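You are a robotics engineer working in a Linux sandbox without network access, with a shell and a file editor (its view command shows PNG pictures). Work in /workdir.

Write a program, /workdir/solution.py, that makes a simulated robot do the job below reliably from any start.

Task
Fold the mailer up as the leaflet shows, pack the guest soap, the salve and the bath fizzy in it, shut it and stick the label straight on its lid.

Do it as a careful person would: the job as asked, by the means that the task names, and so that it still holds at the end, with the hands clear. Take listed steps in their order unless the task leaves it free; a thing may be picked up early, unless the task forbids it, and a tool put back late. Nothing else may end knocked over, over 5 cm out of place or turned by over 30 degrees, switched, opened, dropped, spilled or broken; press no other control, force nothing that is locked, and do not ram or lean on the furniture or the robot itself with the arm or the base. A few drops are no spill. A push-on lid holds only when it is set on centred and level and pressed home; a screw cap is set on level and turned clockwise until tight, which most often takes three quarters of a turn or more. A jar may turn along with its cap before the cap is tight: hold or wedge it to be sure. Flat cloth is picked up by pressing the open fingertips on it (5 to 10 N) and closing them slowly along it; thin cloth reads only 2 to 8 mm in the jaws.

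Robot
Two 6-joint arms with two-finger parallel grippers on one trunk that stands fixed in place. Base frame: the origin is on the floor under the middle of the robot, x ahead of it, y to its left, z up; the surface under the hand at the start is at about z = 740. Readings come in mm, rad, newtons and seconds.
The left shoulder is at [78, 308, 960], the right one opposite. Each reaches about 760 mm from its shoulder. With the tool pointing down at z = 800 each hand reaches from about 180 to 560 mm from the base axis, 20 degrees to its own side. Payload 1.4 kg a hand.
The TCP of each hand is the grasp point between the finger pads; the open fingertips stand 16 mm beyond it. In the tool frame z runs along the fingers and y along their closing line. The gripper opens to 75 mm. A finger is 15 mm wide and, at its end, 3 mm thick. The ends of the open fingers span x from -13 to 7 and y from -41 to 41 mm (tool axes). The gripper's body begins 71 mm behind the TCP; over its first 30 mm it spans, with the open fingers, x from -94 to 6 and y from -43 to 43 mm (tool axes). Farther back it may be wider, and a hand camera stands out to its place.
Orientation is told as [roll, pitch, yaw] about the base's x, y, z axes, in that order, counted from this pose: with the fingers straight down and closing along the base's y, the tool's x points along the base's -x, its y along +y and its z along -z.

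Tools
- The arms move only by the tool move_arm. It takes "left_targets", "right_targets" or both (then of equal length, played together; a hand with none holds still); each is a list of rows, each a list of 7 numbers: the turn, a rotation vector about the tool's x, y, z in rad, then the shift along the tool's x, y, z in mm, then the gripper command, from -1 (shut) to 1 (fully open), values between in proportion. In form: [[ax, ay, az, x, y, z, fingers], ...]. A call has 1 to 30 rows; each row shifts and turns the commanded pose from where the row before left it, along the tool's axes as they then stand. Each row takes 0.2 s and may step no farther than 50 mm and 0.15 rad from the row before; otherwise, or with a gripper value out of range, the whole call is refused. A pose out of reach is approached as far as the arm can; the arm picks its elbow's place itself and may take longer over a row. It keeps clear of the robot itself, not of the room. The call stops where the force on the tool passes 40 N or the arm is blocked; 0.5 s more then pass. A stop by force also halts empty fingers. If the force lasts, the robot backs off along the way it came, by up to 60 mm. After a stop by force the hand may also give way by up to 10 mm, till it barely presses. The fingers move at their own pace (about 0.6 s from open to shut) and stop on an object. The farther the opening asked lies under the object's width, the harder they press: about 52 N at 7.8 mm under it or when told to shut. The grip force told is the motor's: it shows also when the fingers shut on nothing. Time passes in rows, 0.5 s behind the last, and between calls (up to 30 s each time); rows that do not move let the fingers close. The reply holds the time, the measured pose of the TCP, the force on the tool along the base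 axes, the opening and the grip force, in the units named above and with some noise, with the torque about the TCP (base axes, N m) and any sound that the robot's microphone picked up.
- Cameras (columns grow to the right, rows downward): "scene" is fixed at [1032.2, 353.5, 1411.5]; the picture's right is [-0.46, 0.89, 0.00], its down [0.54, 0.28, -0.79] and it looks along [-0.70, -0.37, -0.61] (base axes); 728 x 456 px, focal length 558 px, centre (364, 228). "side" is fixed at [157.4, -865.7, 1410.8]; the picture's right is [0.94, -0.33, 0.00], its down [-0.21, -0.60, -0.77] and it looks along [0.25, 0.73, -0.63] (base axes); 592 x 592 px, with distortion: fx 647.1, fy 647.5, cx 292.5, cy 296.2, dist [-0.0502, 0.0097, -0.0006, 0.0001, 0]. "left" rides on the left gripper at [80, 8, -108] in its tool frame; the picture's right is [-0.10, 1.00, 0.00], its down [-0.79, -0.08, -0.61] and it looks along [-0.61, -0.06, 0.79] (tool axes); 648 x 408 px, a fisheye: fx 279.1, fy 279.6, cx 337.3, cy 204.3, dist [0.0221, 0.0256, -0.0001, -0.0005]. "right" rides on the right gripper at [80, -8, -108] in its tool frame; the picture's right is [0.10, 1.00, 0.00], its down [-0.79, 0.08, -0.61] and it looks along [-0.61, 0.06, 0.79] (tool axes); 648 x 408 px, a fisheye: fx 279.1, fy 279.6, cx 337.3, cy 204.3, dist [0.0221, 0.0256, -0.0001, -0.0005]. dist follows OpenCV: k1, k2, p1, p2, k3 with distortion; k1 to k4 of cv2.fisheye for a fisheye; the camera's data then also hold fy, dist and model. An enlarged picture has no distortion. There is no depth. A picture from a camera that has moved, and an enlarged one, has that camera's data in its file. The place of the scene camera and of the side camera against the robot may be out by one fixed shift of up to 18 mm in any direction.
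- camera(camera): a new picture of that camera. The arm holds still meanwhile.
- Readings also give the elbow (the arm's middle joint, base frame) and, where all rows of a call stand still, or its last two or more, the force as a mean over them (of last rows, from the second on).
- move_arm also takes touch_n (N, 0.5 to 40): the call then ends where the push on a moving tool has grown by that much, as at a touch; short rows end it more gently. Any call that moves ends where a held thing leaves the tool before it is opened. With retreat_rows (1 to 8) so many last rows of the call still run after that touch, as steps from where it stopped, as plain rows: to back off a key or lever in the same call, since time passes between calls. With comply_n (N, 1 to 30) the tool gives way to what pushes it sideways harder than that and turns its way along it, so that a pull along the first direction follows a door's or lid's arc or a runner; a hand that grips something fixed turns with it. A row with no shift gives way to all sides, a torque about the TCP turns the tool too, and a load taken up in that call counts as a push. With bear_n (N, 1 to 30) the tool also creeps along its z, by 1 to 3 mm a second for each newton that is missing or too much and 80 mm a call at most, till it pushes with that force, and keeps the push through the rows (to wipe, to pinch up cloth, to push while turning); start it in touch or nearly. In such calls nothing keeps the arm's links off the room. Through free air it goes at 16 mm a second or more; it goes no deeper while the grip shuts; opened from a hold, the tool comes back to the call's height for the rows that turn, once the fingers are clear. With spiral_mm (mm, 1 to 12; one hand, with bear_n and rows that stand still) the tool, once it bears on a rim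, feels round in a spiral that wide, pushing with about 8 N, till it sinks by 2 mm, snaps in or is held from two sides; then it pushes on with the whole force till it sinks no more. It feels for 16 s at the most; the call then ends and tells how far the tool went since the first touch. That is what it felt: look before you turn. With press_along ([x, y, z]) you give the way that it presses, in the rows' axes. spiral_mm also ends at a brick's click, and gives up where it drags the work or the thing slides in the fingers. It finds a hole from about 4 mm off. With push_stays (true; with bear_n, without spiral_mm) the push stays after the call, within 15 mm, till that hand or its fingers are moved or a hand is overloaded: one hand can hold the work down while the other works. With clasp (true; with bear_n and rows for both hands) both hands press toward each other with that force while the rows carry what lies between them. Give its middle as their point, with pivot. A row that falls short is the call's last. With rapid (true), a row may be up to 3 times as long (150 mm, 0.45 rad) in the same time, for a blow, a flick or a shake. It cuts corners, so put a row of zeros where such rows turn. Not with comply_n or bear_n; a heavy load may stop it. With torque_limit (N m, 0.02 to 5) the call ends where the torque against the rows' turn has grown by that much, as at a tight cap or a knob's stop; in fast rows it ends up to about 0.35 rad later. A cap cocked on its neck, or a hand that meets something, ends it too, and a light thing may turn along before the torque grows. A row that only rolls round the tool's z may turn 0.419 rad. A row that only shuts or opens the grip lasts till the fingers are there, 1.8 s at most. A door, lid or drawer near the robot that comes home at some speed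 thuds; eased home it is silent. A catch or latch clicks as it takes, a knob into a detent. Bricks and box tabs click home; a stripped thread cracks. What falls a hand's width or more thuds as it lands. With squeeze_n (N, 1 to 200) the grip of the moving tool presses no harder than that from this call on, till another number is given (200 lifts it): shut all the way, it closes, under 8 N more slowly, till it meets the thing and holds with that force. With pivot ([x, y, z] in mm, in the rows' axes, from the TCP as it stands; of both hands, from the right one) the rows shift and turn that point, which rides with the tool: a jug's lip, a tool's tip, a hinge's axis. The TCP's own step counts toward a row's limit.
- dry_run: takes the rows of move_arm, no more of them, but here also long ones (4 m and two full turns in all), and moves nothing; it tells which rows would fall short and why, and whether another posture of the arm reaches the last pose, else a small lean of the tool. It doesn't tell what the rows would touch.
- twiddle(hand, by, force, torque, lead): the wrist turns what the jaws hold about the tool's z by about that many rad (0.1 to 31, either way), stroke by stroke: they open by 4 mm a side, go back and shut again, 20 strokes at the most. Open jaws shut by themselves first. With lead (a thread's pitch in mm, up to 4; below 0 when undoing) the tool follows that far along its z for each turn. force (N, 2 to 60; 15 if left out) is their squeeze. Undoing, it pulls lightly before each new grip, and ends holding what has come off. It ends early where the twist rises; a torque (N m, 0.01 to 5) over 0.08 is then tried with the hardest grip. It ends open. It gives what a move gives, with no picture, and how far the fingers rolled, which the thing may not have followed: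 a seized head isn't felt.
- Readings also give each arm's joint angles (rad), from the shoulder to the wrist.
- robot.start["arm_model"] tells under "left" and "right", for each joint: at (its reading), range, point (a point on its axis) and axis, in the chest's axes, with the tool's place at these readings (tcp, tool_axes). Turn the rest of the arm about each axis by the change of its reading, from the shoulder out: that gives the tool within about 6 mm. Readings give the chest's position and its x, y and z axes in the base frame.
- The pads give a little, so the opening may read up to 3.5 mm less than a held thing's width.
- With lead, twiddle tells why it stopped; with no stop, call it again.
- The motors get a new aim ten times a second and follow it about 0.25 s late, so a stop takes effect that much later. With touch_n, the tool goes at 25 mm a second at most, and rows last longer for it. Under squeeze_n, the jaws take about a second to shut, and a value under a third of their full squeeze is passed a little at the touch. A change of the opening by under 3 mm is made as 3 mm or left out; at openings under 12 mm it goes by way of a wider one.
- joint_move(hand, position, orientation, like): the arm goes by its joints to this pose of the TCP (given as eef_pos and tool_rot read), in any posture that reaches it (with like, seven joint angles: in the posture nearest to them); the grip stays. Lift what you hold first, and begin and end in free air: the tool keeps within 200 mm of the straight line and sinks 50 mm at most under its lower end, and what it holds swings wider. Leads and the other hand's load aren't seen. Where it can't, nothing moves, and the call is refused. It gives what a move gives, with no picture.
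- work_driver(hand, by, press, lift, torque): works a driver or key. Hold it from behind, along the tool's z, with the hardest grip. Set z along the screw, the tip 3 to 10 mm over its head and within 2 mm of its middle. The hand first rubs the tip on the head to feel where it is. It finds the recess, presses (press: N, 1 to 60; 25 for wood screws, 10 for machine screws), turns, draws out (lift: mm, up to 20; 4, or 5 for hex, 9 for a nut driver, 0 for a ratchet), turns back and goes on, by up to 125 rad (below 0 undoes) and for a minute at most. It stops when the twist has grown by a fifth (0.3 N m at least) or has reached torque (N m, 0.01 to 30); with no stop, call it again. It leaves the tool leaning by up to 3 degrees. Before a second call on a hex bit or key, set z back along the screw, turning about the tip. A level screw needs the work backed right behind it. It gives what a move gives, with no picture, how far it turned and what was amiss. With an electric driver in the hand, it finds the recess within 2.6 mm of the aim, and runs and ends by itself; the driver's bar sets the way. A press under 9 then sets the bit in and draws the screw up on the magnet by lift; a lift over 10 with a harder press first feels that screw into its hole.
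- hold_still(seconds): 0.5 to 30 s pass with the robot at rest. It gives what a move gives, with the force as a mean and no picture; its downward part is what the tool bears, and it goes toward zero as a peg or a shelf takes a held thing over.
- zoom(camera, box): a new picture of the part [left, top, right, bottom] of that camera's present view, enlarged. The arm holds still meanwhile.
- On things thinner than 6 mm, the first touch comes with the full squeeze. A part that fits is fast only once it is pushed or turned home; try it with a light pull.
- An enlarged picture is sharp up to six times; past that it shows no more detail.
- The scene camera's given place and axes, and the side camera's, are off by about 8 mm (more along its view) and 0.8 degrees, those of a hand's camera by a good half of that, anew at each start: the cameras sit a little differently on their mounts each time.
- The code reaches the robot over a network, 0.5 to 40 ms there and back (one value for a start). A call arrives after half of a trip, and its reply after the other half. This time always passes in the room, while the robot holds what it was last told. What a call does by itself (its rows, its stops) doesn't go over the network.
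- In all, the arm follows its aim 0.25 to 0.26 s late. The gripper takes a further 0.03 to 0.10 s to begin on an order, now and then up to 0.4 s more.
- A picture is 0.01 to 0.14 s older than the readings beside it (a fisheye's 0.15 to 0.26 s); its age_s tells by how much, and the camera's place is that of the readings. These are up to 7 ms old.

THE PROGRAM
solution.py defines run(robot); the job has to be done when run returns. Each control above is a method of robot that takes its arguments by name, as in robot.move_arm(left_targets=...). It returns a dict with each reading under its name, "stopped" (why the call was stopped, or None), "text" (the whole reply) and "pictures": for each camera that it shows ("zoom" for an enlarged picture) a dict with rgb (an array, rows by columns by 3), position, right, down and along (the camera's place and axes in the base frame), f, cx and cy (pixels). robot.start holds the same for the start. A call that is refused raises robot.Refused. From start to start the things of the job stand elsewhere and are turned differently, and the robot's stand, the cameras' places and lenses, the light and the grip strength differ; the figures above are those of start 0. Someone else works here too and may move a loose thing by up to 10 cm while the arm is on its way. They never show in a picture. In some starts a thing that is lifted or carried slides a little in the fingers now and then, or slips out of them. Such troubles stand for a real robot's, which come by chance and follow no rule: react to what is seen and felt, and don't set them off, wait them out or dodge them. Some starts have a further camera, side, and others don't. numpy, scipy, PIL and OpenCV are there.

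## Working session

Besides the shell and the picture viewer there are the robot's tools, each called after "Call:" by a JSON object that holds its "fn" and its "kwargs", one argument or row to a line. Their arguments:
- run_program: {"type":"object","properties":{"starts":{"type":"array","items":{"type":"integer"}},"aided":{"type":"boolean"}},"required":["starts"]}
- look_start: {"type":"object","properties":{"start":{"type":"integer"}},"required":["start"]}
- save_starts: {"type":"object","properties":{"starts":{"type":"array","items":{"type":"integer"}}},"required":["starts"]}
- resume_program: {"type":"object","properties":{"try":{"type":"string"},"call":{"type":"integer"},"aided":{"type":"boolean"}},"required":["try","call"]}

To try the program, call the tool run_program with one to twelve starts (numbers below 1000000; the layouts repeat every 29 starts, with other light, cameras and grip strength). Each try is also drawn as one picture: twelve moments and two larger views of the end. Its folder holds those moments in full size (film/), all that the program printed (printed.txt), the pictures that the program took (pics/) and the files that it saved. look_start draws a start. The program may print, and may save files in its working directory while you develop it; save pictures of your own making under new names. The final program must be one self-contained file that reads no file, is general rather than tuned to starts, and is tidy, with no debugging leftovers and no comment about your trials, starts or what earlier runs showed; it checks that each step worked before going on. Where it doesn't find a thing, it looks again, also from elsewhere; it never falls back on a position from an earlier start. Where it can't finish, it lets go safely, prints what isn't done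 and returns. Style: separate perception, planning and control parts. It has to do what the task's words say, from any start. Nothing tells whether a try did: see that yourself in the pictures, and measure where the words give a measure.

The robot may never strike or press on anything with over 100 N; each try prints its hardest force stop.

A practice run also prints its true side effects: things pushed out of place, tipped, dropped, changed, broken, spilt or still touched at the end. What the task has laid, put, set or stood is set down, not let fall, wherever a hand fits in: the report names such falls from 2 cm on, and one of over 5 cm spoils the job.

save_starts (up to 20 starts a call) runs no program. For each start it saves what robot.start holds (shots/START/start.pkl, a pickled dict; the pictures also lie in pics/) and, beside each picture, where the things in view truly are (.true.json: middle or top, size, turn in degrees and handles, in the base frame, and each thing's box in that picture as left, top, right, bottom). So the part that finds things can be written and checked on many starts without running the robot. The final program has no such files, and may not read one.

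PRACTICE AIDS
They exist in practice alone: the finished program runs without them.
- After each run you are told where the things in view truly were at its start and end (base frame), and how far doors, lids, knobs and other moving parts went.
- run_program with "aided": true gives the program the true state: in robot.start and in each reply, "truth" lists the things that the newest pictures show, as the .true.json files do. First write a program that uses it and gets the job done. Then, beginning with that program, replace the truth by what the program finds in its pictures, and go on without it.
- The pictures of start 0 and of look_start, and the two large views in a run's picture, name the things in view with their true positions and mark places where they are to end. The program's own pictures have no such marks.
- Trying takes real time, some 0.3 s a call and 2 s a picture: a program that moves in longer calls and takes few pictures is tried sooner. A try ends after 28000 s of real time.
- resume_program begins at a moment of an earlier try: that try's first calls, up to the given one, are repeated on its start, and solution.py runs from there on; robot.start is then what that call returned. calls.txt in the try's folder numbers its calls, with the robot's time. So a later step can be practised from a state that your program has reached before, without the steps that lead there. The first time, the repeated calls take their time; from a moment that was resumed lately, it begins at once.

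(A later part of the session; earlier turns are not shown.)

```bash
cd /workdir && cat src/45_folds.py
```

```text
# The strokes below are laid out in the box frame for the right hand; `for_hand` mirrors them.

class Waypoint:
    """Where a hand is to be, how far open, and with what force (N) it is to push there.

    With `finger`, the position is that of the inner face of the finger that lies in that direction.
    """

    def __init__(self, position, heading, lean=(0, 0), opening=0.0, force=(0, 0, 0), finger=None):
        self.pose = grip(position, heading, lean)
        if finger is not None:
            self.pose = self.pose @ pose((0, -np.sign(self.pose[:3, 1] @ finger) * opening / 2, 0))
        self.opening = opening
        self.force = np.array(force, float)

    def but(self, shift=(0, 0, 0), back=0.0, **changes):
        """A copy that is shifted, drawn back along the fingers, or otherwise changed."""
        result = copy.copy(self)
        vars(result).update(changes)
        result.pose = pose(shift) @ result.pose @ pose((0, 0, -back))
        return result

    def against(self, direction, newtons=0.0):
        """A copy whose fingertips' foremost corner in that direction, not their middle, is there."""
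        reach = np.abs(np.asarray(direction) @ self.pose[:3, :2]) @ (TIP_WIDTH / 2, TIP_THICKNESS)
        return self.but(-reach * np.asarray(direction), force=newtons * np.asarray(direction))


def for_hand(hand, stroke):
    if hand == "right":
        return stroke
    flip = np.diag([-1.0, 1.0, 1.0, 1.0])
    return [step.but(pose=flip @ step.pose @ MIRROR, force=flip[:3, :3] @ step.force) for step in stroke]


def placed(frame, stroke):
    return [step.but(pose=frame @ step.pose) for step in stroke]


def pushing_panel(name, spot, angles, heading, lean, newtons=0.0):
    """Shut fingertips on the outer face of a panel, at a spot given as in the flat blank."""
    frame = panel_frames(angles)[name]
    return Waypoint(apply(frame, (*spot, 0)), heading, lean).against(frame[:3, 2], newtons)


def pin_down(spot, heading, lean, against=(0, 0)):
    """A fingertip comes down on the flat card and keeps it from sliding."""
    touch = Waypoint((*spot, CARD), heading, lean).against(DOWN)
    stroke = [touch.but((0, 0, 70)), touch.but((0, 0, 6)), touch.but(force=15 * DOWN)]
    return stroke + any(against) * [touch.but(force=20 * DOWN + 6 * np.array([*against, 0]))]


def plan_pin(room, hand, box, spots, obstacles, against=(0, 0)):
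    """The most upright pin, on the earliest of these spots, that leaves the arm enough room."""
    def merit(choice):
        rank, heading, *lean = choice
        above, low = (box @ step.pose for step in for_hand(hand, pin_down(spots[rank], heading, lean)[:2]))
        angles = joint_angles(hand, low)
        space = min(room.margin(hand, above), room.margin(hand, low), gap_between(arm_balls(hand, angles), obstacles),
                    gap_between(arm_balls(hand, angles, 0.0, 30), obstacles) + 8)
        return min(space, 22) - 0.1 * np.hypot(*lean) - 0.01 * abs(heading) - 2 * rank

    rank, heading, *lean = max(itertools.product(range(len(spots)), range(-90, 31, 15), range(0, 49, 8),
                                                        range(-32, 9, 8)), key=merit)
    return pin_down(spots[rank], heading, lean, against)


def drag(hand, motion, spot, heading, *lean):
    """A fingertip presses on the mailer and takes part in this motion of it over the table."""
    touch = Waypoint(spot, heading, lean).against(DOWN)
    way = place_of(motion) * (SIDE[hand], 1, SIDE[hand]) * DRAG_EXCESS
    poses = [moved(np.eye(4), *share * way) @ touch.pose for share in np.linspace(0, 1, 5)]
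    pull = 12 * (DOWN + 0.5 * unit(poses[-1][:3, 3] - poses[0][:3, 3]))
    end = touch.but(pose=poses[-1])
    return ([touch.but((0, 0, 70)), touch.but((0, 0, 6)), touch.but(force=12 * DOWN)]
            + [touch.but(pose=p, force=pull) for p in poses] + [end.but((0, 0, 6)), end.but((0, 0, 80))])


def plan_drag(room, box, goal):
    """For each hand, its stroke in a drag by both; the farther apart they press, the better the blank turns."""
    def options(hand, spot):
        for heading, *lean in itertools.product(range(-120, 1, 30), (-12, 0, 12, 25), (-25, -10, 8, 24)):
            stroke = drag(hand, inverse(box) @ goal, (*spot, CARD), heading, *lean)
            tips = [box @ step.pose for step in for_hand(hand, stroke[:2] + stroke[-2:])]
            space = min(25, *(min(room.margin(hand, tip, 0.0), tip[0, 3] - room.table_edge) for tip in tips))
            yield (space - np.hypot(*lean) / 10 + spot[0] / 12, stroke,
                   [room.in_the_way(hand, tip, 0.0) for tip in tips[1:3]])

    def best(hand):
        return [option for spot in ((195, 0), (140, 0), (120, 85), (72, 20), (72, 170))
                for option in sorted(options(hand, spot), key=lambda option: -option[0])[:8]]

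    left, right = max(itertools.product(*map(best, HANDS)),
                      key=lambda pair: pair[0][0] + pair[1][0] + min(20, *map(gap_between, pair[0][2], pair[1][2])))
    return {"left": left[1], "right": right[1]}


def bracing_flap(angle, thrust=THRUST, press=0.0):
    """One finger presses against the flap's cut edge, so that friction takes the flap along."""
    along = cosd(angle) * RIGHTWARD - sind(angle) * DOWN
    return Waypoint((87, 172, 0.5) + 48 * along, -90, (11, 0), FORK, press * DOWN - thrust * along, finger=RIGHTWARD)


def brace_flap():
    """The fingertip, firmly on the table, slides up to the flat flap."""
    beside = bracing_flap(0, 0).but((4, 0, 0))
    return [beside.but((0, 0, 60)), beside.but((0, 0, 5)), *3 * [beside.but(force=13 * DOWN)],
            *(bracing_flap(0, thrust, 13) for thrust in (3, 6, 9, THRUST))]


def lift_flap():
    """The strokes that bend the braced flap up, and that let it back."""
    return ([bracing_flap(0, THRUST, press) for press in range(12, 0, -1)] + [*map(bracing_flap, range(0, 46, 9))],
            [bracing_flap(34), bracing_flap(22), bracing_flap(18, 4), bracing_flap(18, -2)])


def scoop_flap():
    """One finger goes in under the bent-up flap."""
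    def fork(x, z, lean):
        return Waypoint((x, 175, z), -90, (lean, 0), FORK, finger=RIGHTWARD)

    return [fork(146, 20, 25), fork(143, 3, 35), fork(124, 3, 38), fork(112, 11, 40), fork(103, 16, 40)]


def holding_flap(wall, flap, slant, opening=0.0, newtons=0.0):
    """Fingers round a lid flap; at no slant they come from the side, at 90 degrees from the tuck."""
    spot = np.array([107, 175, CARD / 2])
    frames = panel_frames({"back": wall, "right flap": flap})
    flat = Waypoint(spot, -90, (90, 0), opening, newtons * frames["back"][:3, 2])
    return flat.but(pose=frames["right flap"] @ turn_about(spot, (0, 0, 1), slant) @ flat.pose)


def swing_lid(start, end, opening=0.0, effort=1 / 36):
    """The hand on the flap goes from one (wall, flap, slant) to another."""
    return [holding_flap(*hold, opening, effort * hold[0]) for hold in np.linspace(start, end, 8)]


def best_hold(room, hand, box, holds):
    """The first of these holds on the flap that leaves the arm enough room, or else most; and that room."""
    return max(((min(16, room.margin(hand, box @ for_hand(hand, [holding_flap(*hold)])[0].pose)), hold)
                for hold in holds), key=lambda option: option[0])


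def plan_heave(room, hand, box, goal):
    """The holds with which a hand takes the flat lid, bends it up, lets it rest and, at `goal`, leans it back."""
    def option(wall, slant):
        rest = sprung_back(wall)
        spaces, holds = zip(*(best_hold(room, hand, frame, [(angle, flap, slant) for flap in flaps])
                              for frame, angle, flaps in ((box, 0, (50, 57, 65)), (box, wall, (24, 32, 40)),
                                                          (goal, rest, (25, 33)), (goal, rest - 25, (45, 52, 60)),
                                                          (box, wall / 2, (42,)))))
        return min(spaces) + wall / 3 - abs(slant) / 100, holds[:4]

    return max(itertools.starmap(option, itertools.product(range(78, 95, 4), range(-2, 31, 2))))[1]


def plan_second_heave(room, hand, box):
    """The holds with which a hand takes the half-raised lid, bends it over, flattens the flap and lets it rest."""
    for least, wall, last, slant, flap in itertools.product((10, 0), range(116, 90, -4), range(76, 89, 4),
                                                            range(22, 51, 4), (24, 32, 40)):
        start, bent, slack = (56, flap, slant), (wall, -7, slant), (last, 0, slant)
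        stroke = for_hand(hand, leave_flap(slack) + swing_lid(bent, slack) + swing_lid(start, bent))
        if all(room.margin(hand, box @ step.pose) > least for step in stroke):
            return start, bent, slack
    raise Failure("the back wall can't be bent over here")


def leave_flap(hold):
    return [holding_flap(*hold, 50).but(back=back) for back in (0, 45)]


def catch_front_wall():
    """One finger presses the raised wall down to a known height, the other goes in under its edge."""
    def fork(y, z, opening, lean=25):
        return Waypoint((66, y, z), 0, (10, -lean), opening, finger=FORWARD)

    return [fork(-124, 85, 65), fork(-126, 17, 48), fork(-100, 12, 44), fork(-96, 17, 24), fork(-82, 32, 8),
            fork(-74, 38, 0)]


def holding_front(angle, radius=36.0, opening=0.0, x=60.0, slant=34.0):
    """Fingers that pinch the front wall from above, their tips `radius` from its crease."""
    spot = np.array([x, -56.5 - radius, CARD / 2])
    flat = Waypoint(spot, 0, (0, -90), opening)
    return flat.but(pose=panel_frames({"front": angle})["front"] @ turn_about(spot, (0, 0, 1), slant) @ flat.pose)


def anchor_front_wall(angle):
    """The half-raised wall is held down on the table, by a hand that leans away from the lid."""
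    return holding_front(angle, 42, 0, 66, 14).but(force=4 * DOWN)


def pushing_front_ear(wall, ear):
    heading, *lean = (np.interp(ear, (-25, 142), ends) for ends in ((-45, 0), (30, 16), (-5, 0)))
    return pushing_panel("right front ear", (133, -84), {"front": wall, "right front ear": ear}, heading, lean,
                         max(ear, 0) / 75)


def pushing_back_ear(wall, ear, name="right back ear", spot=(134, 89)):
    heading, *lean = (np.interp(ear, (-25, 50, 142), values) for values in
                      ((-95, -78, -10 - 1.3 * wall), (38, 38, 46), (30 - 0.4 * wall, -30, -30)))
    return pushing_panel(name, spot, {"back": wall, name: ear}, heading, lean, max(ear, 0) / 75)


def pushing_flap(wall, flap):
    step = pushing_back_ear(wall, flap, "right flap", (124, 178))
    return step.but(force=3.5 * step.force)


def fold_ear(name, wall, degrees):
    """The stroke that pushes a wall's ear or the lid's flap round, and the one that leaves it."""
    push = functools.partial({"front": pushing_front_ear, "back": pushing_back_ear, "lid": pushing_flap}[name], wall)
    approach = [(25, -15, 60)] if name == "front" else [(45, 0, 60), (25, 0, 5)]
    slack = sprung_back(degrees) - 25
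    clear = push(slack).but((0, 0, 25), back=30)
    return ([*map(push(-25).but, approach), *map(push, np.linspace(-25, degrees, 9))],
            [*map(push, np.linspace(degrees, slack, 4)), clear, clear.but((30, 0, 50))])


def bridging_ears(wall, newtons=0.0, more=0.0):
    """The rear finger's slanting edge lies on the back ear's; with the wall up the other lies on the front ear's.

    By bearing higher up on the ear's edge, the finger stands the wall up by `more` degrees.
    """
    ear = panel_frames({"back": wall + more, "right back ear": 90})["right back ear"]
    spot = apply(ear, (138 - more, 101 + 0.55 * more, CARD / 2))
    step = Waypoint(spot - (0, 4, 0), -180, (47, 0), 24, newtons * DOWN, finger=-FORWARD)
    return step.but(pose=step.pose @ pose((22, 0, 15)))


def stand_back_wall(wall, more=0.0):
    """The fingers follow the back ear down and forward, till they bear on both ears."""
    touch = bridging_ears(wall - more, 0, more)
    return [touch.but((20, 0, 40)), touch.but((0, 0, 5))] + [
        bridging_ears(*step, more) for step in (*np.linspace((wall - more, 4), (87, 9), 5), (87, 16))]


def holding_ears(opening=0.0):
    """Fingers that pinch the ends of both ears."""
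    return Waypoint((95, 4, 6), -90, (0, -28), opening)


def take_ears():
    return [holding_ears(56).but(back=60), holding_ears(56), holding_ears(8), holding_ears()]


def inner_wall(outer, bend):
    return panel_frames({"right outer": outer, "right top": bend / 2, "right inner": bend / 2})["right inner"]


def holding_wing(outer, bend, opening=0.0):
    """Fingers that pinch the wing's free end."""
    flat = Waypoint((200, 0, CARD / 2), -90, (90, 0), opening)
    slant = turn_about(flat.pose[:3, 3], DOWN, outer / 3.5)
    return flat.but(pose=inner_wall(outer, bend) @ slant @ flat.pose, force=-RIGHTWARD * outer / 30)


def scoop_wing():
    """One finger goes in under the wing's bent-up end."""
    def fork(x, z, lean):
        return Waypoint((x, 0, z), -90, (lean, 0), FORK, finger=RIGHTWARD)

    return [fork(230, 60, 28), fork(230, 12, 28), fork(204, 9, 34), fork(197, 16, 38),
            holding_wing(12, 42, 14), holding_wing(12, 42)]


def raise_wing():
    return [holding_wing(outer, bend) for outer, bend in np.linspace((12, 42), (92, 8), 7)]


def leave_wing():
    slack = holding_wing(56, 18).but(force=np.zeros(3))
    return [holding_wing(74, 14), slack, slack.but(opening=20), slack.but(back=32, opening=20)]


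def roll_wing():
    """The inner finger pushes the wing up and over, till it stands between the fingers like a roof."""
    def lead(outer, bend, lean, opening, reach=35):
        return Waypoint(apply(inner_wall(outer, bend), (163 + reach, -22, 0)), -90, (lean, -21), opening,
                        finger=-RIGHTWARD)

    return [lead(35, 15, 20, 0, 74), lead(35, 15, 25, 0), lead(53, 22, 25, 30), lead(72, 45, 25, 55),
            lead(82, 70, 28, 58), lead(82, 100, 28, 58), lead(84, 108, 26, 48),
            lead(89, 120, 18, 40, 36), lead(90, 140, 5, 33, 39)]


def roll_wing_again():
    """The outer finger stands up a wing that has sprung open, and the roll goes on from there."""
    rest = roll_wing()[5:]
    return [rest[0].but((42, 0, 60)), rest[0].but((42, 0, 6)), *rest]


def squeeze_wing(lift):
    """The fingers close the roof into a double wall, and rise so that its tabs don't drag on the floor."""
    steps = [Waypoint((x, -22, z), -90, (lean, -21), opening, finger=-RIGHTWARD).but((0, 0, lift * (z - 20) / 4))
             for x, z, lean, opening in ((74, 20, -2, 29), (80, 22, -1, 22), (86, 24, 1, 15), (90, 24, 2, DOUBLE_WALL))]
    return steps + [steps[-1].but(opening=3)]


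def holding_side(newtons=0.0):
    """Fingers that pinch a double wall and push it down."""
    return Waypoint((94.5, -22, 22), -90, (0, -21), 0.0, newtons * DOWN)


def take_side():
    around = holding_side().but(opening=30)
    return [around.but((0, 0, 70)), around, holding_side()]


def pressing_side(newtons):
    """Shut fingertips come down on top of a double wall."""
    touch = Waypoint((93, -10, 61), -50, (1, -7))
    return [touch.but((0, 0, 35)), touch.but((0, 0, 5)), touch.but(force=newtons * DOWN)]


def holding_tuck(lid, tuck, slant, radius=12.0, opening=0.0):
    """Fingers that pinch the tuck, their tips `radius` from its crease: below zero they clamp the lid, too."""
    spot = np.array([32, 223 + radius, CARD / 2])
    flat = Waypoint(spot, 0, (0, 90), opening)
    frame = panel_frames({"back": 89, "lid": lid, "tuck": tuck})["tuck"]
    return flat.but(pose=frame @ turn_about(spot, DOWN, slant) @ flat.pose)


def clamp_tuck():
    around = holding_tuck(0, 0, 22, -12, 40)
    return [around.but(back=75), around, around.but(opening=0.0), around.but(opening=0.0, force=5 * DOWN)]


def straddling_tuck(lid, tuck, opening, lean):
    """The front finger is on the tuck, the other one behind the lid."""
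    frame = panel_frames({"back": 89, "lid": lid, "tuck": tuck})["tuck"]
    return Waypoint(apply(frame, (36, 265, 0)), 0, (15, lean), opening, finger=FORWARD)


def with_lid(angle, stroke):
    """A stroke that is laid out for the upright lid, for one that is lowered by this angle."""
    return placed(turn_about((0, 56.5, 59.3), RIGHTWARD, angle), stroke)


def square_flap(angle):
    """Fingers pinch a folded flap from the front, below the tuck's way, and so set it to this angle."""
    around = holding_flap(89, angle, 15, 30).but((0, -8, -22))
    return [around.but(back=55), around, around.but(opening=0.0)]


def roll_tuck():
    """The front finger pushes the half-bent tuck round, till tuck and lid stand between the fingers like a roof."""
    steps = [straddling_tuck(*step) for step in ((0, 44, 50, -28), (2, 70, 60, -24), (3, 100, 60, -18),
                                                 (3, 125, 55, -10), (3, 150, 35, -7))]
    return [steps[0].but((0, 8, 12), back=15), *steps]


def pressing_lid(lid, radius, opening=0.0, lean=0.0, newtons=0.0):
    """The rear finger is on the lid, `radius` from its hinge."""
    spot = apply(panel_frames({"back": 89, "lid": lid})["lid"], (30, 114.3 + radius, 0))
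    return Waypoint(spot, 0, (12, lean), opening, newtons * DOWN, finger=-FORWARD)


def lower_lid():
    """The lid is swung down by that roof, and the tuck let go only once it is inside the front wall."""
    swing = [with_lid(angle, roll_tuck())[-1].but(force=3 * DOWN) for angle in (12, 28, 42)]
    return swing + [pressing_lid(*step) for step in (
        (62, 72, 32, -48, 3), (78, 72, 32, -46, 5), (79, 74, 33, -30, 5), (79, 76, 38, -14, 5), (80, 78, 48, 0, 5),
        (91, 80, 48, 0, 6), (91, 80, 48, 0, 22))]
```

```bash
cd /workdir && cat exp/dev.py exp/all.py build.py s.sh lg.sh
```

```text
import pickle, base64, zlib, io, sys, time, traceback
np.set_printoptions(suppress=True, linewidth=170, precision=1)
SHORT={'front wall':'front','back wall':'back','lid':'lid'}
def tname(n):
    n=n.replace('mailer ','')
    return SHORT.get(n,n.replace('wall top','top').replace(' wall','').replace('lid wing','flap').replace('lid ','').replace('tuck flap','tuck'))
def abbr(n): return ''.join(w[0] for w in n.split()) if ' ' in n else n
def say(*a):
    with open('log.txt','a') as f: f.write(" ".join(str(x) for x in a).replace("np.float64","")+'\n')
def fmt(v,d=0): return ','.join(f'{x:.{d}f}' for x in v)
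class Counter:
    def __init__(s,robot,n=0): s._r=robot; s.n=n; s.start=robot.start; s.Refused=robot.Refused; s.truth=robot.start.get('truth',[])
    def __getattr__(s,k):
        f=getattr(s._r,k)
        def g(**kw):
            if s.n>1300: raise RuntimeError('too many calls')
            try: r=f(**kw)
            except s.Refused as e: say('   !! refused',k,e); raise
            s.n+=1
            if 'truth' in r: s.truth=r['truth']
            extra=[l for l in r['text'].split('\n') if not l.startswith(('left_','right_','clock','chest','left joints','right joints','taken','stops so far','hardest press')) and 'times;' not in l]
            if extra and k in('move_arm','hold_still','joint_move'): say('   !![%d]'%s.n,' | '.join(extra)[:200])
            return r
        return g
def tangles(job): return {tname(t['name']):t['now'] for t in job.rig.robot.truth if 'now' in t}
def tbox(job):
    for t in job.rig.robot.truth:
        if t['name']=='mailer': return np.array([*t['centre'],t['yaw'],t['tilt']])
def where():
    f=sys._getframe(2); out=[]
    while f and len(out)<2:
        if f.f_code.co_name in Job.__dict__ or f.f_code.co_name in('carry','pinned','let_go'): out.append(f.f_code.co_name)
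        f=f.f_back
    return out[0] if out else ''
def status(job,tag,hands=HANDS):
    r=job.rig; b=tbox(job); G=job.__dict__.get('gauge'); A=tangles(job); old=job.__dict__.setdefault('told',{})
    ch={k:v for k,v in A.items() if abs(v-old.get(k,0))>1.5}; old.update(ch)
    say(f'#{r.robot.n} t{r.readings["clock"]:.0f} {tag}',*[f"{h[0].upper()}({fmt(apply(inverse(job.box),r.tip(h)[:3,3]))}) F({fmt(r.force(h)@job.box[:3,:3])}) g{r.gap(h)}" for h in hands],'|',' '.join(f'{abbr(k)}={v:.0f}' for k,v in ch.items()),
        '' if b is None or G is None else f'| off {fmt(place_of(inverse(job.box)@G@on_table(b[0],b[1],b[3])))} z{b[2]-741:.0f} tilt{b[4]:.0f}')
NP=[0]
def peek(job,tag,at=(0,20,60),rad=190,cams=None):
    ims=[]
    for c in cams or job.rig.fixed:
        v=_look(job.rig,c,None if c in HANDS else apply(job.box,np.array(at)+rad*np.r_[np.eye(3),-np.eye(3)]*[1,1,.6]))
        ims.append(cv2.resize(v.rgb,(int(v.size[0]*400/v.size[1]),400),interpolation=cv2.INTER_AREA))
    NP[0]+=1; cv2.imwrite(f'p{NP[0]:02d}_{tag}.png',np.clip(np.hstack(ims)[:,:,::-1],0,255).astype(np.uint8))
class Pk(pickle.Pickler):
    def persistent_id(s,o): return o.__name__ if isinstance(o,type) and globals().get(o.__name__) is o else None
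class Up(pickle.Unpickler):
    def persistent_load(s,n): return globals()[n]
def checkpoint(job,name):
    job.rig.wait(); r=job.rig; rb=r.robot; r.robot=None
    for v in r.lenses.values(): v.rgb=None; v.__dict__.pop('colours',None)
    f=io.BytesIO(); Pk(f).dump(job); r.robot=rb
    pickle.dump(dict(n=rb.n,blob=f.getvalue(),name=name),open(f'ck_{name}.pkl','wb')); say('=====',name,'call',rb.n)
JOB=[None]
def begin(robot):
    if not STATE: job,name=Job(Counter(robot)),'survey'
    else:
        st=pickle.loads(zlib.decompress(base64.b64decode(STATE))); name=st['name']
        job=Up(io.BytesIO(st['blob'])).load(); job.rig.robot=Counter(robot,st['n'])
    JOB[0]=job; job.next=name; return job
def est(job,h):
    rig=job.rig; q=joint_angles(h,rig.read(h)); t,P,D=arm_chain(q); tau=(joint_angles(h,rig.command[h])-q)*JOINT_STIFFNESS
    W=1/(np.radians([.2,.25,.2,.35,.25,.4])*JOINT_STIFFNESS)
    return ((np.linalg.lstsq(np.cross(D,t[:3,3]-P)/1000*W[:,None],tau*W,rcond=None)[0]*(1,SIDE[h],1))@job.box[:3,:3]).round()
_look=Rig.look; OBS=[0,None]
def look(rig,c,points=None):
    v=_look(rig,c,points); job=JOB[0]; d=dict(v.__dict__); d['rgb']=None
    d.update(cam=c,tag=where(),obs=OBS[1],n=rig.robot.n,gain=rig.gains[c],truth=rig.robot.truth,tips={h:(rig.tip(h),rig.gap(h)) for h in HANDS},box=job.box,angles=dict(job.angles),gauge=job.__dict__.get('gauge'))
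    d['rgb']=cv2.imencode('.jpg',np.clip(np.round(v.rgb/rig.gains[c]),0,255).astype(np.uint8),[cv2.IMWRITE_JPEG_QUALITY,96,cv2.IMWRITE_JPEG_SAMPLING_FACTOR,cv2.IMWRITE_JPEG_SAMPLING_FACTOR_444])[1]
    with open('views.pkl','ab') as f: pickle.dump(d,f)
    v.truth=rig.robot.truth; return v
Rig.look=look
_go=Worker.go_both
def go_both(job,strokes,speed=50,**o):
    r=_go(job,strokes,speed,**o); status(job,where(),list(strokes)); return r
Worker.go_both=go_both
_wait=Rig.wait
def wait(rig,seconds=0.5):
    _wait(rig,seconds)
    if seconds>2: status(JOB[0],'held')
Rig.wait=wait
def true_state(job,views):
    T={t['name']:t for v in views for t in v.truth}; m=T.get('mailer')
    if m is None: return None,{}
    P={tname(n):t for n,t in T.items() if 'now' in t}; A={n:t['now'] for n,t in P.items()}|{'pitch':m['tilt']}; B=on_table(*m['centre'][:2],m['yaw'])
    for w in('front','back'):
        ears=[n for n in P if n.endswith(w+' ear') or w=='back' and 'flap' in n]
        if w not in P and ears:
            def err(a):
                fr=panel_frames(job.angles|A|{w:a}); return sum(np.linalg.norm(apply(B@fr[n],[*(PANELS[n].outline.min(0)+PANELS[n].outline.max(0))/2,1.5])-P[n]['centre'])**2 for n in ears)
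            A[w]=float(min(np.arange(0,140),key=err))
    return job.gauge@B,A
_observe=Worker.observe; _views=Worker.mailer_views; SEEN=[None]
def mailer_views(job,*a): SEEN[0]=_views(job,*a); return SEEN[0]
Worker.mailer_views=mailer_views
def observe(job,hand=None,*names):
    OBS[1]=(job.rig.robot.n,hand,names); was=job.box; t=time.process_time(); tip=job.rig.tip(hand or 'left')
    _observe(job,hand,*names)
    OBS[1]=None; B,A=true_state(job,SEEN[0].values()) if 'gauge' in job.__dict__ else (None,{})
    e=np.zeros(3) if B is None else place_of(inverse(B)@job.box); dt=(job.rig.tip(hand or 'left')-tip)[:3,3]@job.box[:3,:3]
    say(f'#{job.rig.robot.n}   observe',where(),hand,fmt(place_of(job.box)),'moved',fmt(place_of(inverse(was)@job.box)),' '.join(f'{abbr(n)}={job.angles.get(n,0):.0f}'+(f'({A[n]:.0f})' if n in A else '') for n in names),
        'ERR '+fmt(e,1) if abs(e).max()>2.2 else '','trim '+fmt(dt) if abs(dt).max()>2.5 else '',f'{time.process_time()-t:.1f}s')
Worker.observe=observe
def spy(name,show):
    f=globals()[name]
    def g(*a,**k):
        t=time.process_time(); r=f(*a,**k); say('   ',name,show(r,*a),f'{time.process_time()-t:.1f}s'); return r
    globals()[name]=g
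spy('plan_place',lambda r,room,box,stage,*l:f'{stage} {fmt(place_of(box))} ({room_for(room,stage,box).min():.0f}) -> {fmt(place_of(r))} ({room_for(room,stage,r).min():.0f})')
spy('plan_heave',lambda r,*a:[fmt(x) for x in r]); spy('plan_second_heave',lambda r,*a:r); spy('plan_label',lambda r,*a:r); spy('calibrate',lambda r,m,s,*a:(len(s),fmt(place_of(r))))
spy('find_goods',lambda r,*a:{k:fmt(place_of(v)) for k,v in r.items()}); spy('find_label',lambda r,*a:{k:fmt(place_of(v)) for k,v in r.items()}); spy('find_leaflet',lambda r,*a:fmt(place_of(r)))
_held=Worker.held_up
def held_up(job,hand): r=_held(job,hand); say('    held_up',round(r,1)); return r
Worker.held_up=held_up
_fit=fit_thing
def fit_thing(views,name,guess,*a):
    r=_fit(views,name,guess,*a)
    if sys._getframe(1).f_code.co_name in Job.__dict__: say('    fit',name,None if r is None else fmt([*place_of(inverse(guess)@r),(inverse(guess)@r)[2,3]],1))
    return r
def steps(job,until=None):
    names=[s.__name__ for p in STEPS.values() for s in p]
    try:
        for n in names[names.index(job.next):]:
            if n!=job.next: checkpoint(job,n)
            if n==until: break
            getattr(job,n)()
            if n=='survey' and tbox(job) is not None: b=tbox(job); job.gauge=job.box@inverse(on_table(b[0],b[1],b[3]))
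        else: checkpoint(job,'end')
        say('FINISHED')
    except Failure as e: say('FAILED',n,e); status(job,'at'); peek(job,'fail',cams=list(job.rig.lenses))
    except Exception: say('FAILED',n,traceback.format_exc())
def close(job,tag,cam,at,rad=15):
    v=_look(job.rig,cam,np.array(at)+rad*np.r_[np.eye(3),-np.eye(3)]); NP[0]+=1; cv2.imwrite(f'p{NP[0]:02d}_{tag}.png',np.clip(v.rgb[:,:,::-1],0,255).astype(np.uint8))
_feel=Job.feel_floor
def feel_floor(job,*a): r=_feel(job,*a); say('    floor',round(r,1)); return r
Job.feel_floor=feel_floor
spy('sight_thing',lambda r,v,n,g:None if r is None else fmt((inverse(g)@r)[:3,3],1)); spy('find_table_edge',lambda r,*a:round(r))
def run(robot): steps(begin(robot))
import sys, glob, base64, zlib, pickle
# build.py [experiment.py [checkpoint.pkl]]
src=''.join(open(f).read() for f in sorted(glob.glob('/workdir/src/*.py')))
open('/workdir/lib.py','w').write(src)
if len(sys.argv)>1:
    st=''
    if len(sys.argv)>2:
        raw=open(sys.argv[2],'rb').read(); st=base64.b64encode(zlib.compress(raw)).decode(); print('resume at call',pickle.loads(raw)['n'])
    src+=f'\nSTATE="{st}"\n'+open('/workdir/exp/dev.py').read()+open(sys.argv[1]).read()
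else: src=src.rstrip()+'\n'
compile(src,'solution.py','exec'); open('/workdir/solution.py','w').write(src)
#!/bin/bash
# s.sh [n lines] [run]: summary of the newest run's starts
cd /workdir; R=${2:-$(ls runs | tail -1 | cut -d_ -f1)}; date +%H:%M
for D in runs/${R}_*; do echo "--- $D"; grep -a '!!' $D/log.txt | grep -av 'heard: click\|left the tool' | cut -c1-170 | head -5; tail -${1:-4} $D/log.txt | cut -c1-200; done
#!/bin/bash
# lg.sh run start [from] [to]
A=1; [ -n "$3" ] && A="/= $3/"
sed -n "$A,/= ${4:-zzz}/p" /workdir/runs/$1_start$2/log.txt | grep -av 'pinned\|moved -\?[01],-\?[01],-\?0   ' | sed 's/-0\b\([^.]\)/0\1/g; s/| off -\?[01],-\?[01],0 z[01] tilt0//; s/ z[01] tilt0//; s/ 0\.[0-9]s$//; s/|  |/|/; s/ t[0-9]\+ / /; s/the commanded pose is now.*//; s/|\s*$//' | cut -c1-150
```

```bash
cd /workdir && cat > tmp/e.py <<'E'
from rep import *
rep('32_things','silhouette.share(body(best, 1.45)) + 0.15)','silhouette.share(body(best, 1.45)) + 0.27)')
E
cat rep.py tmp/rep.py 2>/dev/null | head -20; cat tmp/g1.py; cat tmp/t3.py; cat vw.py | head -40
```

```text
def rep(f,*pairs):
    s=open(f).read()
    for a,b in zip(pairs[::2],pairs[1::2]):
        assert a in s,(f,a); s=s.replace(a,b)
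    open(f,'w').write(s)
def cut(f,a,b,new):
    s=open(f).read(); i=s.index(a); j=s.index(b,i+1) if b else len(s); open(f,'w').write(s[:i]+new+s[j:])
from vw import *
# goods search on all saved search views: error against truth and the two shares
ims=[]; _s=Silhouette.share; S=[]
def share(s,r): S.append(_s(s,r)); return S[-1]
Silhouette.share=share
for d in sorted(glob.glob('runs/089_*')+glob.glob('runs/091_*')):
    V=[v for v in load(d,'search') if v.cam=='left' and v.n<110]; job=ck(d+'/ck_place_blank.pkl'); room=job.room; room.set_limit(560); out=[]
    region=lambda p: room.within_bounds(p)&(np.linalg.norm((p-job.box[:3,3])[...,:2],axis=-1)>40)
    for v in V[:2]:
        v.rgb=(v.rgb*v.gain).astype(np.float32); S.clear(); g=find_goods([v],GOODS,region); l=L[int(d.split('start')[1])%29]['goods']
        out.append(' '.join('--' if n not in g else f"{np.linalg.norm(g[n][:2,3]-apply(v.gauge,l[n][0])[:2]):2.0f}" for n in ('bath fizzy','guest soap','salve'))+' '+' '.join(f'{100*a:.0f}/{100*b:.0f}' for a,b in zip(S[::2],S[1::2])))
        if '36' in d: ims.append(v.rgb)
    print(d[5:],' | '.join(out))
montage(ims,2,640)
from vw import *
lib.LOOKS['label2']=(*LOOKS['label'][:2],(8,8,8,8))
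ims=[]
for d in sys.argv[1:]:
  for v in load('runs/'+d,'peel_label')[:1]:
    T={t['name']:t for t in v.truth}; c=apply(v.gauge,T['label']['centre']); g=on_table(*c[:2],T['label']['yaw'])@pose((0,0,75))
    v.rgb=(v.rgb*v.gain).astype(np.float32); im=np.clip(v.rgb,0,255).astype(np.uint8).copy(); out=[]
    for name,col in(('label',(0,255,0)),('label2',(0,0,255))):
        s=fit_thing([v],name,g); out.append(None if s is None else np.r_[place_of(inverse(g)@s),(inverse(g)@s)[2,3]])
    for s,col in((g,(255,0,0)),(s,(0,0,255))): cv2.polylines(im,[np.round(v.pixels(apply(s,LABEL[0]))).astype(np.int32)],True,col)
    print(d,c.round(),*out); ims.append(im[:330,120:560])
montage(ims,4,400)
import sys; sys.path.insert(0,'/workdir')
from lib import *
import lib,pickle,glob,time
np.set_printoptions(suppress=True, linewidth=170, precision=1)
def load(d,want=''):
    out=[]
    with open(d+'/views.pkl','rb') as f:
        while True:
            try: x=pickle.load(f)
            except EOFError: return out
            if want in x['tag']:
                v=View.__new__(View); v.__dict__.update(x); v.rgb=cv2.imdecode(x['rgb'],1).astype(np.float32); out.append(v)
def montage(ims,cols,w=480,name='/workdir/tmp/m.png'):
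    ims=[cv2.resize(np.clip(i,0,255).astype(np.uint8),(w,int(i.shape[0]*w/i.shape[1])),interpolation=cv2.INTER_AREA) for i in ims]; h=max(i.shape[0] for i in ims)
    ims=[np.pad(i,((0,h-i.shape[0]),(0,0),(0,0))) for i in ims]; ims+=[ims[0]*0]*(-len(ims)%cols)
    cv2.imwrite(name,np.vstack([np.hstack(ims[i:i+cols]) for i in range(0,len(ims),cols)])[:,:,::-1])
def tr(V,name):
    for v in V:
        for t in v.truth:
            if t['name']==name: return np.array([*t['centre'][:2],t['yaw']])
import io
class Up(pickle.Unpickler):
    def persistent_load(s,n): return getattr(lib,n)
def ck(path): return Up(io.BytesIO(pickle.load(open(path,'rb'))['blob'])).load()
L=pickle.load(open('/workdir/tmp/layouts.pkl','rb'))
def start_views(s):
    V={c:View(p) for c,p in pickle.load(open(f'/workdir/shots/{s}/start.pkl','rb'))['pictures'].items()}
    for v in V.values(): v.rgb=v.rgb*white_balance(v)
    return V
def true_room(s):
    l=L[s]; r=Room(); G={n:on_table(*p[:2],y)@pose((0,0,5)) for n,(p,y) in l['goods'].items()}
    r.set_leaflet(l['leaflet']); r.blocks|={n:(G[n],0,GOODS[n]) for n in G}; r.furnish(l['label']@pose((0,0,75)),G); r.table_edge=apply(l['box'],mailer_points({}))[:,0].min()-10; r.goods=G; return r
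SHORT={'front wall':'front','back wall':'back','lid':'lid'}
def tname(n):
    n=n.replace('mailer ','')
    return SHORT.get(n,n.replace('wall top','top').replace(' wall','').replace('lid wing','flap').replace('lid ','').replace('tuck flap','tuck'))
def abbr(n): return ''.join(w[0] for w in n.split()) if ' ' in n else n
def observations(d):
    """lazy list of observations: dict(n,hand,names,tag,raw views)"""
    out={}
```

```bash
cd /workdir && cat > tmp/e.py <<'E'
from rep import *
rep('src/32_things.py','silhouette.share(body(best, 1.45)) + 0.15)','silhouette.share(body(best, 1.45)) + 0.27)')
E
./py tmp/e.py
cat > tmp/g2.py <<'E'
from vw import *
# shares for label fits (search, hover, final) and pick fits
_s=Silhouette.share; S=[]
def share(s,r): S.append(_s(s,r)); return S[-1]
Silhouette.share=share
def sh(): r=' '.join(f'{100*a:.0f}/{100*b:.0f}' for a,b in zip(S[::2],S[1::2])); S.clear(); return r
for d in sorted(glob.glob('runs/091_*')):
    out=[]
    for v in load(d,'search'):
        if v.cam=='right':
            v.rgb=(v.rgb*v.gain).astype(np.float32); find_label([v]); out.append('s'+sh())
    for v in load(d,'peel_label'):
        T={t['name']:t for t in v.truth}; c=apply(v.gauge,T['label']['centre']); g=on_table(*c[:2],T['label']['yaw'])@pose((0,0,75))
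        v.rgb=(v.rgb*v.gain).astype(np.float32); fit_thing([v],'label',g); out.append('h'+sh())
    try:
        job=ck(d+'/ck_pack.pkl')
        for v,n in zip(load(d,'pick'),GOODS):
            v.rgb=(v.rgb*v.gain).astype(np.float32); fit_thing([v],n,job.goods[n]); out.append('p'+sh())
    except FileNotFoundError: pass
    V=load(d,'stick_label')
    if V:
        V=[v for v in V if v.obs is None]
        for v in V: v.rgb=(v.rgb*v.gain).astype(np.float32)
        if V: r=fit_thing(V,'loose label',V[0].box@LABEL_SPOT); out.append('f'+sh())
    print(d[5:],*out)
E
./py tmp/g2.py
```

```text
091_start18 s98/49 s95/59 s99/48 s97/60 h97/46 p93/46 p87/50 p93/49 f99/55
091_start19 s95/47 s99/56 s94/46 s99/55 h95/47 p74/39 p91/44 p89/49 f67/47
091_start29 s100/51 s97/52 s99/50 s97/53 h90/44 p85/43 p83/40 p93/51
091_start31 s100/50 s94/57
091_start32 s99/49 s99/59
091_start33 s100/49 s99/63 s100/50 s99/63 h95/48 p86/43 p89/43 p95/52 f99/50
091_start36 s100/53 s98/51
091_start40 s99/50 s99/52 s99/51 s98/51 h98/48 p88/45 p85/41 p87/43 f97/46
091_start41 s99/49 s100/59
091_start43 s97/47 s95/45 s95/46 s95/46 h92/43 p82/43 p88/43 p97/56 f97/51
091_start44 s99/52 s100/61 p87/44 p85/43 p89/50
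091_start45 s74/36 s95/56
```

```bash
cd /workdir && cat > tmp/e.py <<'E'
from rep import *
rep('src/32_things.py','max(0.7, silhouette','max(0.62, silhouette')
E
./py tmp/e.py; ./lg.sh 091 31 raise_walls fold_right_ears; ./py tmp/w1.py; grep -n "SETTING_TIME =\|OVERFOLD =\|HELD_BACK_WALL =" src/*.py; grep -n -A3 "def sprung_back" src/*.py
```

```text
===== raise_walls call 129
    plan_place walls 310,-154,-97 (-25) -> 367,-178,-99 (22) 2.5s
    plan_heave ['0,65,16', '90,32,16', '51,25,16', '26,45,16']
#138 take_flap R(111,171,1) F(9,0,11) g40.5 | off 0,0,1
#139 take_flap R(102,171,31) F(8,2,1) g40.7 | rf=35 | off 0,0,1
#140 held L(-32,160,-3) F(-5,-4,25) g0.0 R(102,171,31) F(7,2,0) g40.7 | off 0,0,1
#141 take_flap R(95,176,21) F(0,3,2) g2.2 | rf=65 | off 0,0,1
#146 raise_walls R(104,47,118) F(5,5,-2) g2.2 | rf=33 back=87 lid=2 | off 0,0,1
#147 held L(-15,-26,1) F(-2,-2,19) g0.0 R(103,47,118) F(3,4,-1) g2.2 | off 0,0,1
#148 raise_walls R(105,122,97) F(0,-5,1) g2.2 | rf=26 back=50 | off 0,0,1
#151 carry R(104,122,98) F(-2,-5,2) g2.2 | off 0,-1,1
#152 carry R(104,123,97) F(-2,-4,1) g2.2 | off -2,-2,1
#154 raise_walls R(99,158,77) F(-2,-9,2) g2.2 | rf=43 lid=0 back=42 | off -2,8,0 z19 tilt14
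#159   observe raise_walls left 373,-175,-100 moved -3,6,-1 pitch=14(14) roll=-2 back=42(42)  
#160 raise_walls L(-68,-83,19) F(-4,-3,2) g43.3 | back=40 | off 1,2,1 z16 tilt11
#161 raise_walls L(-68,-78,34) F(3,2,-1) g6.6 R(104,128,97) F(3,6,-1) g2.2 | rf=25 front=46 lid=4 back=52 | off -2,-1,1 z7 tilt5
===== set_walls call 163
    plan_second_heave ((56, 24, 46), (116, -7, 46), (80, 0, 46))
#164 set_walls R(105,118,104) F(-1,-8,1) g2.2 | rf=27 | off -6,2,4 z6 tilt5
#165 set_walls R(106,9,110) F(6,4,4) g2.2 | rf=-4 front=51 lo=2 | off -14,-6,2 z5 tilt3
#166 held L(-78,-84,30) F(1,1,0) g6.4 R(106,8,110) F(6,3,3) g2.2 | off -14,-7,2 z5 tilt3
#167 set_walls R(136,84,149) F(-2,-7,-2) g49.9 | front=49 rf=13 back=61 lid=1 | off -9,-4,1 z4 tilt4
#168 set_walls L(-68,-45,38) F(-8,-9,2) g6.4 | front=90 | off -1,12,2 z3 tilt3
#169 held L(-67,-45,38) F(-6,-8,2) g6.4 R(136,84,150) F(-2,-6,-1) g49.9 | off -1,12,2 z3 tilt3
#170 set_walls L(-69,-82,30) F(5,4,-1) g2.4 | front=62 | off 0,-14,0 z1 tilt1
#171 leave_front_wall L(-75,-100,69) F(4,3,-2) g44.0 | front=51 | off -1,-12,0
#176   observe set_walls left 361,-173,-100 moved 0,-12,0 front=51(51) back=58(57)  
===== fold_right_ears call 177
085_1 rf 8-> back 88 lid 1 R(89,-3,102) F(6,-0,0) o=90 | lf None-> back 88 lid 1 L(-88,-5,103) F(-8,-3,2) o=90
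085_17 rf 11-> back 86 lid -2 R(87,-5,100) F(6,-1,2) o=90 | lf None-> back 86 lid -2 L(-91,-6,103) F(-10,-3,1) o=90
085_2 rf 10-> back 86 lid 1 R(90,-6,102) F(3,2,1) o=90 | lf None-> back 86 lid 1 L(-90,-3,105) F(-12,-2,-1) o=90
085_3 rf 7-> back 86 lid 0 R(89,-4,103) F(5,1,1) o=90
085_4 rf 10-> back 88 lid 1 R(91,3,105) F(4,-0,1) o=87 | lf None-> back 88 lid 1 L(-88,1,106) F(-8,-1,-3) o=90
085_8 rf 9-> back 88 lid -1 R(91,-1,104) F(6,-2,-0) o=87 | lf None-> back 88 lid -1 L(-87,-1,102) F(-6,-0,1) o=90
087_11 rf 13-> back 87 lid -2 R(89,-5,101) F(6,-0,0) o=90
087_12 rf 10-> back 85 lid 1 R(90,-5,105) F(7,-7,-1) o=87 | lf None-> back 85 lid 1 L(-89,-4,103) F(-8,-4,0) o=90
087_13 rf 9-> back 86 lid -1 R(90,-7,103) F(5,-1,4) o=87 | lf None-> back 86 lid -1 L(-94,1,106) F(-5,-3,2) o=81
087_14 rf 7-> back 83 lid 5 R(89,-2,106) F(6,-2,-2) o=90 | lf None-> back 83 lid 5 L(-92,0,106) F(-6,-2,1) o=84
087_15 rf 15-> back 83 lid 1 R(89,-5,102) F(5,1,-3) o=90 | lf None-> back 83 lid 1 L(-90,-1,104) F(-11,-3,-1) o=90
087_16 rf 8-> back 84 lid 1 R(87,-4,103) F(6,-2,-1) o=90 | lf None-> back 84 lid 1 L(-88,-3,103) F(-9,-2,0) o=90
087_18 rf 9-> back 86 lid -2 R(88,-3,104) F(6,-3,0) o=88 | lf None-> back 86 lid -2 L(-90,-1,104) F(-6,-2,2) o=90
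087_7 rf 8-> back 85 lid 1 R(90,-4,103) F(5,-1,1) o=89 | lf None-> back 85 lid 1 L(-89,-2,106) F(-8,1,-1) o=90
087_9 rf 7-> back 87 lid -2 R(89,-4,102) F(6,-1,-2) o=90 | lf None-> back 87 lid -2 L(-90,-2,105) F(-9,-2,1) o=90
089_10 rf 12-> back 86 lid 1 R(88,-3,102) F(7,-5,-2) o=90 | lf None-> back 86 lid 1 L(-89,-2,104) F(-8,-3,-1) o=90
089_12 rf 9-> back 85 lid 1 R(88,-4,103) F(9,-8,-3) o=90 | lf None-> back 85 lid 1 L(-89,-2,101) F(-9,-5,-2) o=90
089_18 rf 8-> back 83 lid 1 R(89,-5,105) F(5,-2,-0) o=89
089_19 rf 10-> back 85 lid 1 R(90,-4,102) F(5,2,1) o=90 | lf None-> back 85 lid 1 L(-88,-2,103) F(-9,-0,0) o=90
089_6 rf 12-> back 86 lid 0 R(88,-5,102) F(6,-0,-2) o=90 | lf None-> back 86 lid 0 L(-87,-1,104) F(-7,-0,-0) o=90
089_7 rf 7-> back 84 lid 0 R(87,-4,102) F(8,-1,-2) o=90 | lf None-> back 84 lid 0 L(-89,-2,104) F(-8,-1,-2) o=90
089_9 rf 8-> back 86 lid 1 R(88,-3,102) F(6,-1,-0) o=90 | lf None-> back 86 lid 1 L(-88,-3,105) F(-8,-2,-1) o=89
091_18 rf 8-> back 85 lid 1 R(88,-3,104) F(6,-2,-0) o=89 | lf None-> back 85 lid 1 L(-90,-2,105) F(-7,-2,2) o=88
091_19 rf 10-> back 86 lid 1 R(88,-3,103) F(5,1,0) o=90 | lf None-> back 86 lid 1 L(-90,-1,104) F(-8,0,-2) o=90
091_29 rf 10-> back 85 lid 1 R(91,-3,102) F(6,-0,1) o=90 | lf None-> back 85 lid 1 L(-90,-0,106) F(-9,-1,-1) o=88
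091_31 rf 13->92 back 88 lid 1 R(91,-2,102) F(4,0,1) o=90
091_32 rf 8->5 back 90 lid -2 R(106,12,115) F(26,3,17) o=56
091_33 rf 9-> back 86 lid 1 R(90,-6,103) F(8,-3,-3) o=90 | lf None-> back 86 lid 1 L(-89,-3,102) F(-10,-0,0) o=90
091_40 rf 10-> back 86 lid 1 R(90,-4,103) F(6,-0,-1) o=90 | lf None-> back 86 lid 1 L(-87,-2,103) F(-9,-3,-3) o=90
091_41 rf 12-> back 88 lid -1 R(89,-4,105) F(6,-4,1) o=86
091_43 rf 7-> back 86 lid 0 R(89,-7,100) F(6,-2,0) o=90 | lf None-> back 86 lid 0 L(-89,-4,104) F(-12,-2,0) o=90
091_44 rf 13-> back 86 lid 1 R(89,-2,102) F(2,7,-0) o=90 | lf None-> back 86 lid 1 L(-90,-2,105) F(-11,-3,0) o=90
091_45 rf 7-> back 87 lid -1 R(87,-4,102) F(5,1,0) o=90
src/40_plan.py:5:OVERFOLD = 142.0    # card that is held this far over springs back to nearly square
src/40_plan.py:6:HELD_BACK_WALL = 86.0   # any lower and its ears are too high for the side walls, higher and its flaps are in their way
src/40_plan.py:7:SETTING_TIME = 5.0  # s for which a crease is held bent
src/40_plan.py:14:def sprung_back(degrees):
src/40_plan.py-15-    """Where a crease comes to rest after it was held at this angle."""
src/40_plan.py-16-    return 0.61 * degrees - 3.5
src/40_plan.py-17-
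```

```bash
cd /workdir && cat > exp/e55.py <<'E'
def run(robot):
    job=begin(robot); self=job
    start, bent, slack = plan_second_heave(self.room, "right", self.box)
    self.go("right", [self.last["right"].but(opening=14), holding_flap(*start, 14)] + 2 * [holding_flap(*start)])
    self.go("right", swing_lid(start, bent))
    self.rig.wait(SETTING_TIME)
    self.go("right", swing_lid(bent, slack, effort=0), 80)
    w,f,s=slack
    def free():
        self.go("right",3*[holding_flap(w,5,s,30)]); self.rig.wait(1); say('free',{k:round(v,1) for k,v in tangles(job).items() if k in('right flap','back','lid')})
        self.go("right",3*[holding_flap(62,8,s,30)]); self.rig.wait(1); say('free62',{k:round(v,1) for k,v in tangles(job).items() if k in('right flap','back','lid')})
        self.go("right",3*[holding_flap(w,5,s)])
    free()
    for i in range(3):
        self.go("right",[holding_flap(w,-12,s)]); self.rig.wait(3)
        self.go("right",[holding_flap(w,14,s)]); self.rig.wait(1)
    free()
    self.go("right",[holding_flap(w,-20,s)]); self.rig.wait(30)
    free()
E
python build.py exp/e55.py runs/091_start31/ck_set_walls.pkl
```

```text
resume at call 163
```

Call:
{"fn": "resume_program", "kwargs": {
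  "try": "091_start31",
  "call": 163,
  "aided": true
}}

```text
start 31: the program ran to its end; ended at 328 s after 33 calls; force stops 0; side effects: wj mailer front is still touched; wj mailer right dust is still touched; picture: runs/092_start31/film.png
truly, at the start (base frame, mm): mailer middle [387.0, -167.0, 741.0], turned -59.0 degrees; guest soap middle [347.0, 208.0, 757.0], turned 61.0 degrees; mailer inside top [390.0, -165.0, 743.0], turned -59.0 degrees; salve middle [388.0, 142.0, 756.0], turned 53.0 degrees; bath fizzy middle [463.0, 173.0, 756.0], turned -122.0 degrees; label middle [478.0, -509.0, 815.0], turned -128.0 degrees; mailer left inner wall middle [287.0, -3.0, 741.0], turned to 0.0 degrees (shut 90.0, open 0.0); gift order tray middle [393.0, 178.0, 747.0], turned 58.0 degrees; mailer left wall top middle [303.0, -30.0, 741.0], turned to 0.0 degrees (shut 90.0, open 0.0); mailer left back ear middle [396.0, -21.0, 741.0], turned to 0.0 degrees (shut 90.0, open 0.0); mailer left outer wall middle [320.0, -58.0, 741.0], turned to -0.0 degrees (shut 90.0, open 0.0); mailer left lid wing middle [476.0, 14.0, 741.0], turned to 0.0 degrees (shut 90.0, open 0.0); mailer front wall middle [314.0, -211.0, 741.0], turned to 0.0 degrees (shut 90.0, open 0.0); mailer left front ear middle [252.0, -108.0, 741.0], turned to -0.0 degrees (shut 90.0, open 0.0); mailer back wall middle [460.0, -122.0, 741.0], turned to -0.0 degrees (shut 90.0, open 0.0); mailer right front ear middle [377.0, -313.0, 741.0], turned to -0.0 degrees (shut 90.0, open 0.0)
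truly, at the end (base frame, mm): mailer middle [374.0, -173.0, 746.0], turned -98.0 degrees; guest soap middle [347.0, 209.0, 757.0], turned 62.0 degrees; mailer inside top [378.0, -173.0, 748.0], turned -98.0 degrees; salve middle [390.0, 145.0, 756.0], turned 54.0 degrees; bath fizzy middle [464.0, 176.0, 756.0], turned -121.0 degrees; label middle [478.0, -509.0, 815.0], turned -128.0 degrees; mailer right lid wing middle [433.0, -290.0, 855.0], turned to 6.6 degrees (shut 90.0, open 0.0); mailer left front ear middle [319.0, -44.0, 772.0], turned to 0.2 degrees (shut 90.0, open 0.0); mailer front wall middle [301.0, -162.0, 774.0], turned to 47.9 degrees (shut 90.0, open 0.0); mailer right back ear middle [418.0, -300.0, 770.0], turned to 0.0 degrees (shut 90.0, open 0.0); mailer left outer wall middle [392.0, -47.0, 746.0], turned to 1.0 degrees (shut 90.0, open 0.0); mailer lid middle [451.0, -183.0, 853.0], turned to 1.6 degrees (shut 90.0, open 0.0); mailer left wall top middle [397.0, -15.0, 747.0], turned to 0.1 degrees (shut 90.0, open 0.0); mailer tuck flap middle [465.0, -185.0, 932.0], turned to 0.0 degrees (shut 90.0, open 0.0); mailer right outer wall middle [356.0, -299.0, 747.0], turned to 0.4 degrees (shut 90.0, open 0.0); mailer right wall top middle [351.0, -331.0, 748.0], turned to -0.0 degrees (shut 90.0, open 0.0)
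truly, parts that move: mailer left inner wall turns from 90 (shut) to 0 (open) degrees: 0 at the start, 0 to 0 on the way, 0 at the end; mailer left wall top turns from 90 (shut) to 0 (open) degrees: 0 at the start, 0 to 0.1 on the way, 0.1 at the end; mailer left back ear turns from 90 (shut) to 0 (open) degrees: 0 at the start, 0 to 0.1 on the way, 0.1 at the end; mailer left outer wall turns from 90 (shut) to 0 (open) degrees: -0 at the start, -0 to 1.6 on the way, 1 at the end; mailer left lid wing turns from 90 (shut) to 0 (open) degrees: 0 at the start, 0 to 0.1 on the way, 0.1 at the end; mailer front wall turns from 90 (shut) to 0 (open) degrees: 0 at the start, 0 to 51.2 on the way, 47.9 at the end; mailer left front ear turns from 90 (shut) to 0 (open) degrees: -0 at the start, -0 to 0.2 on the way, 0.2 at the end; mailer back wall turns from 90 (shut) to 0 (open) degrees: -0 at the start, -0 to 86.8 on the way, 52 at the end
```

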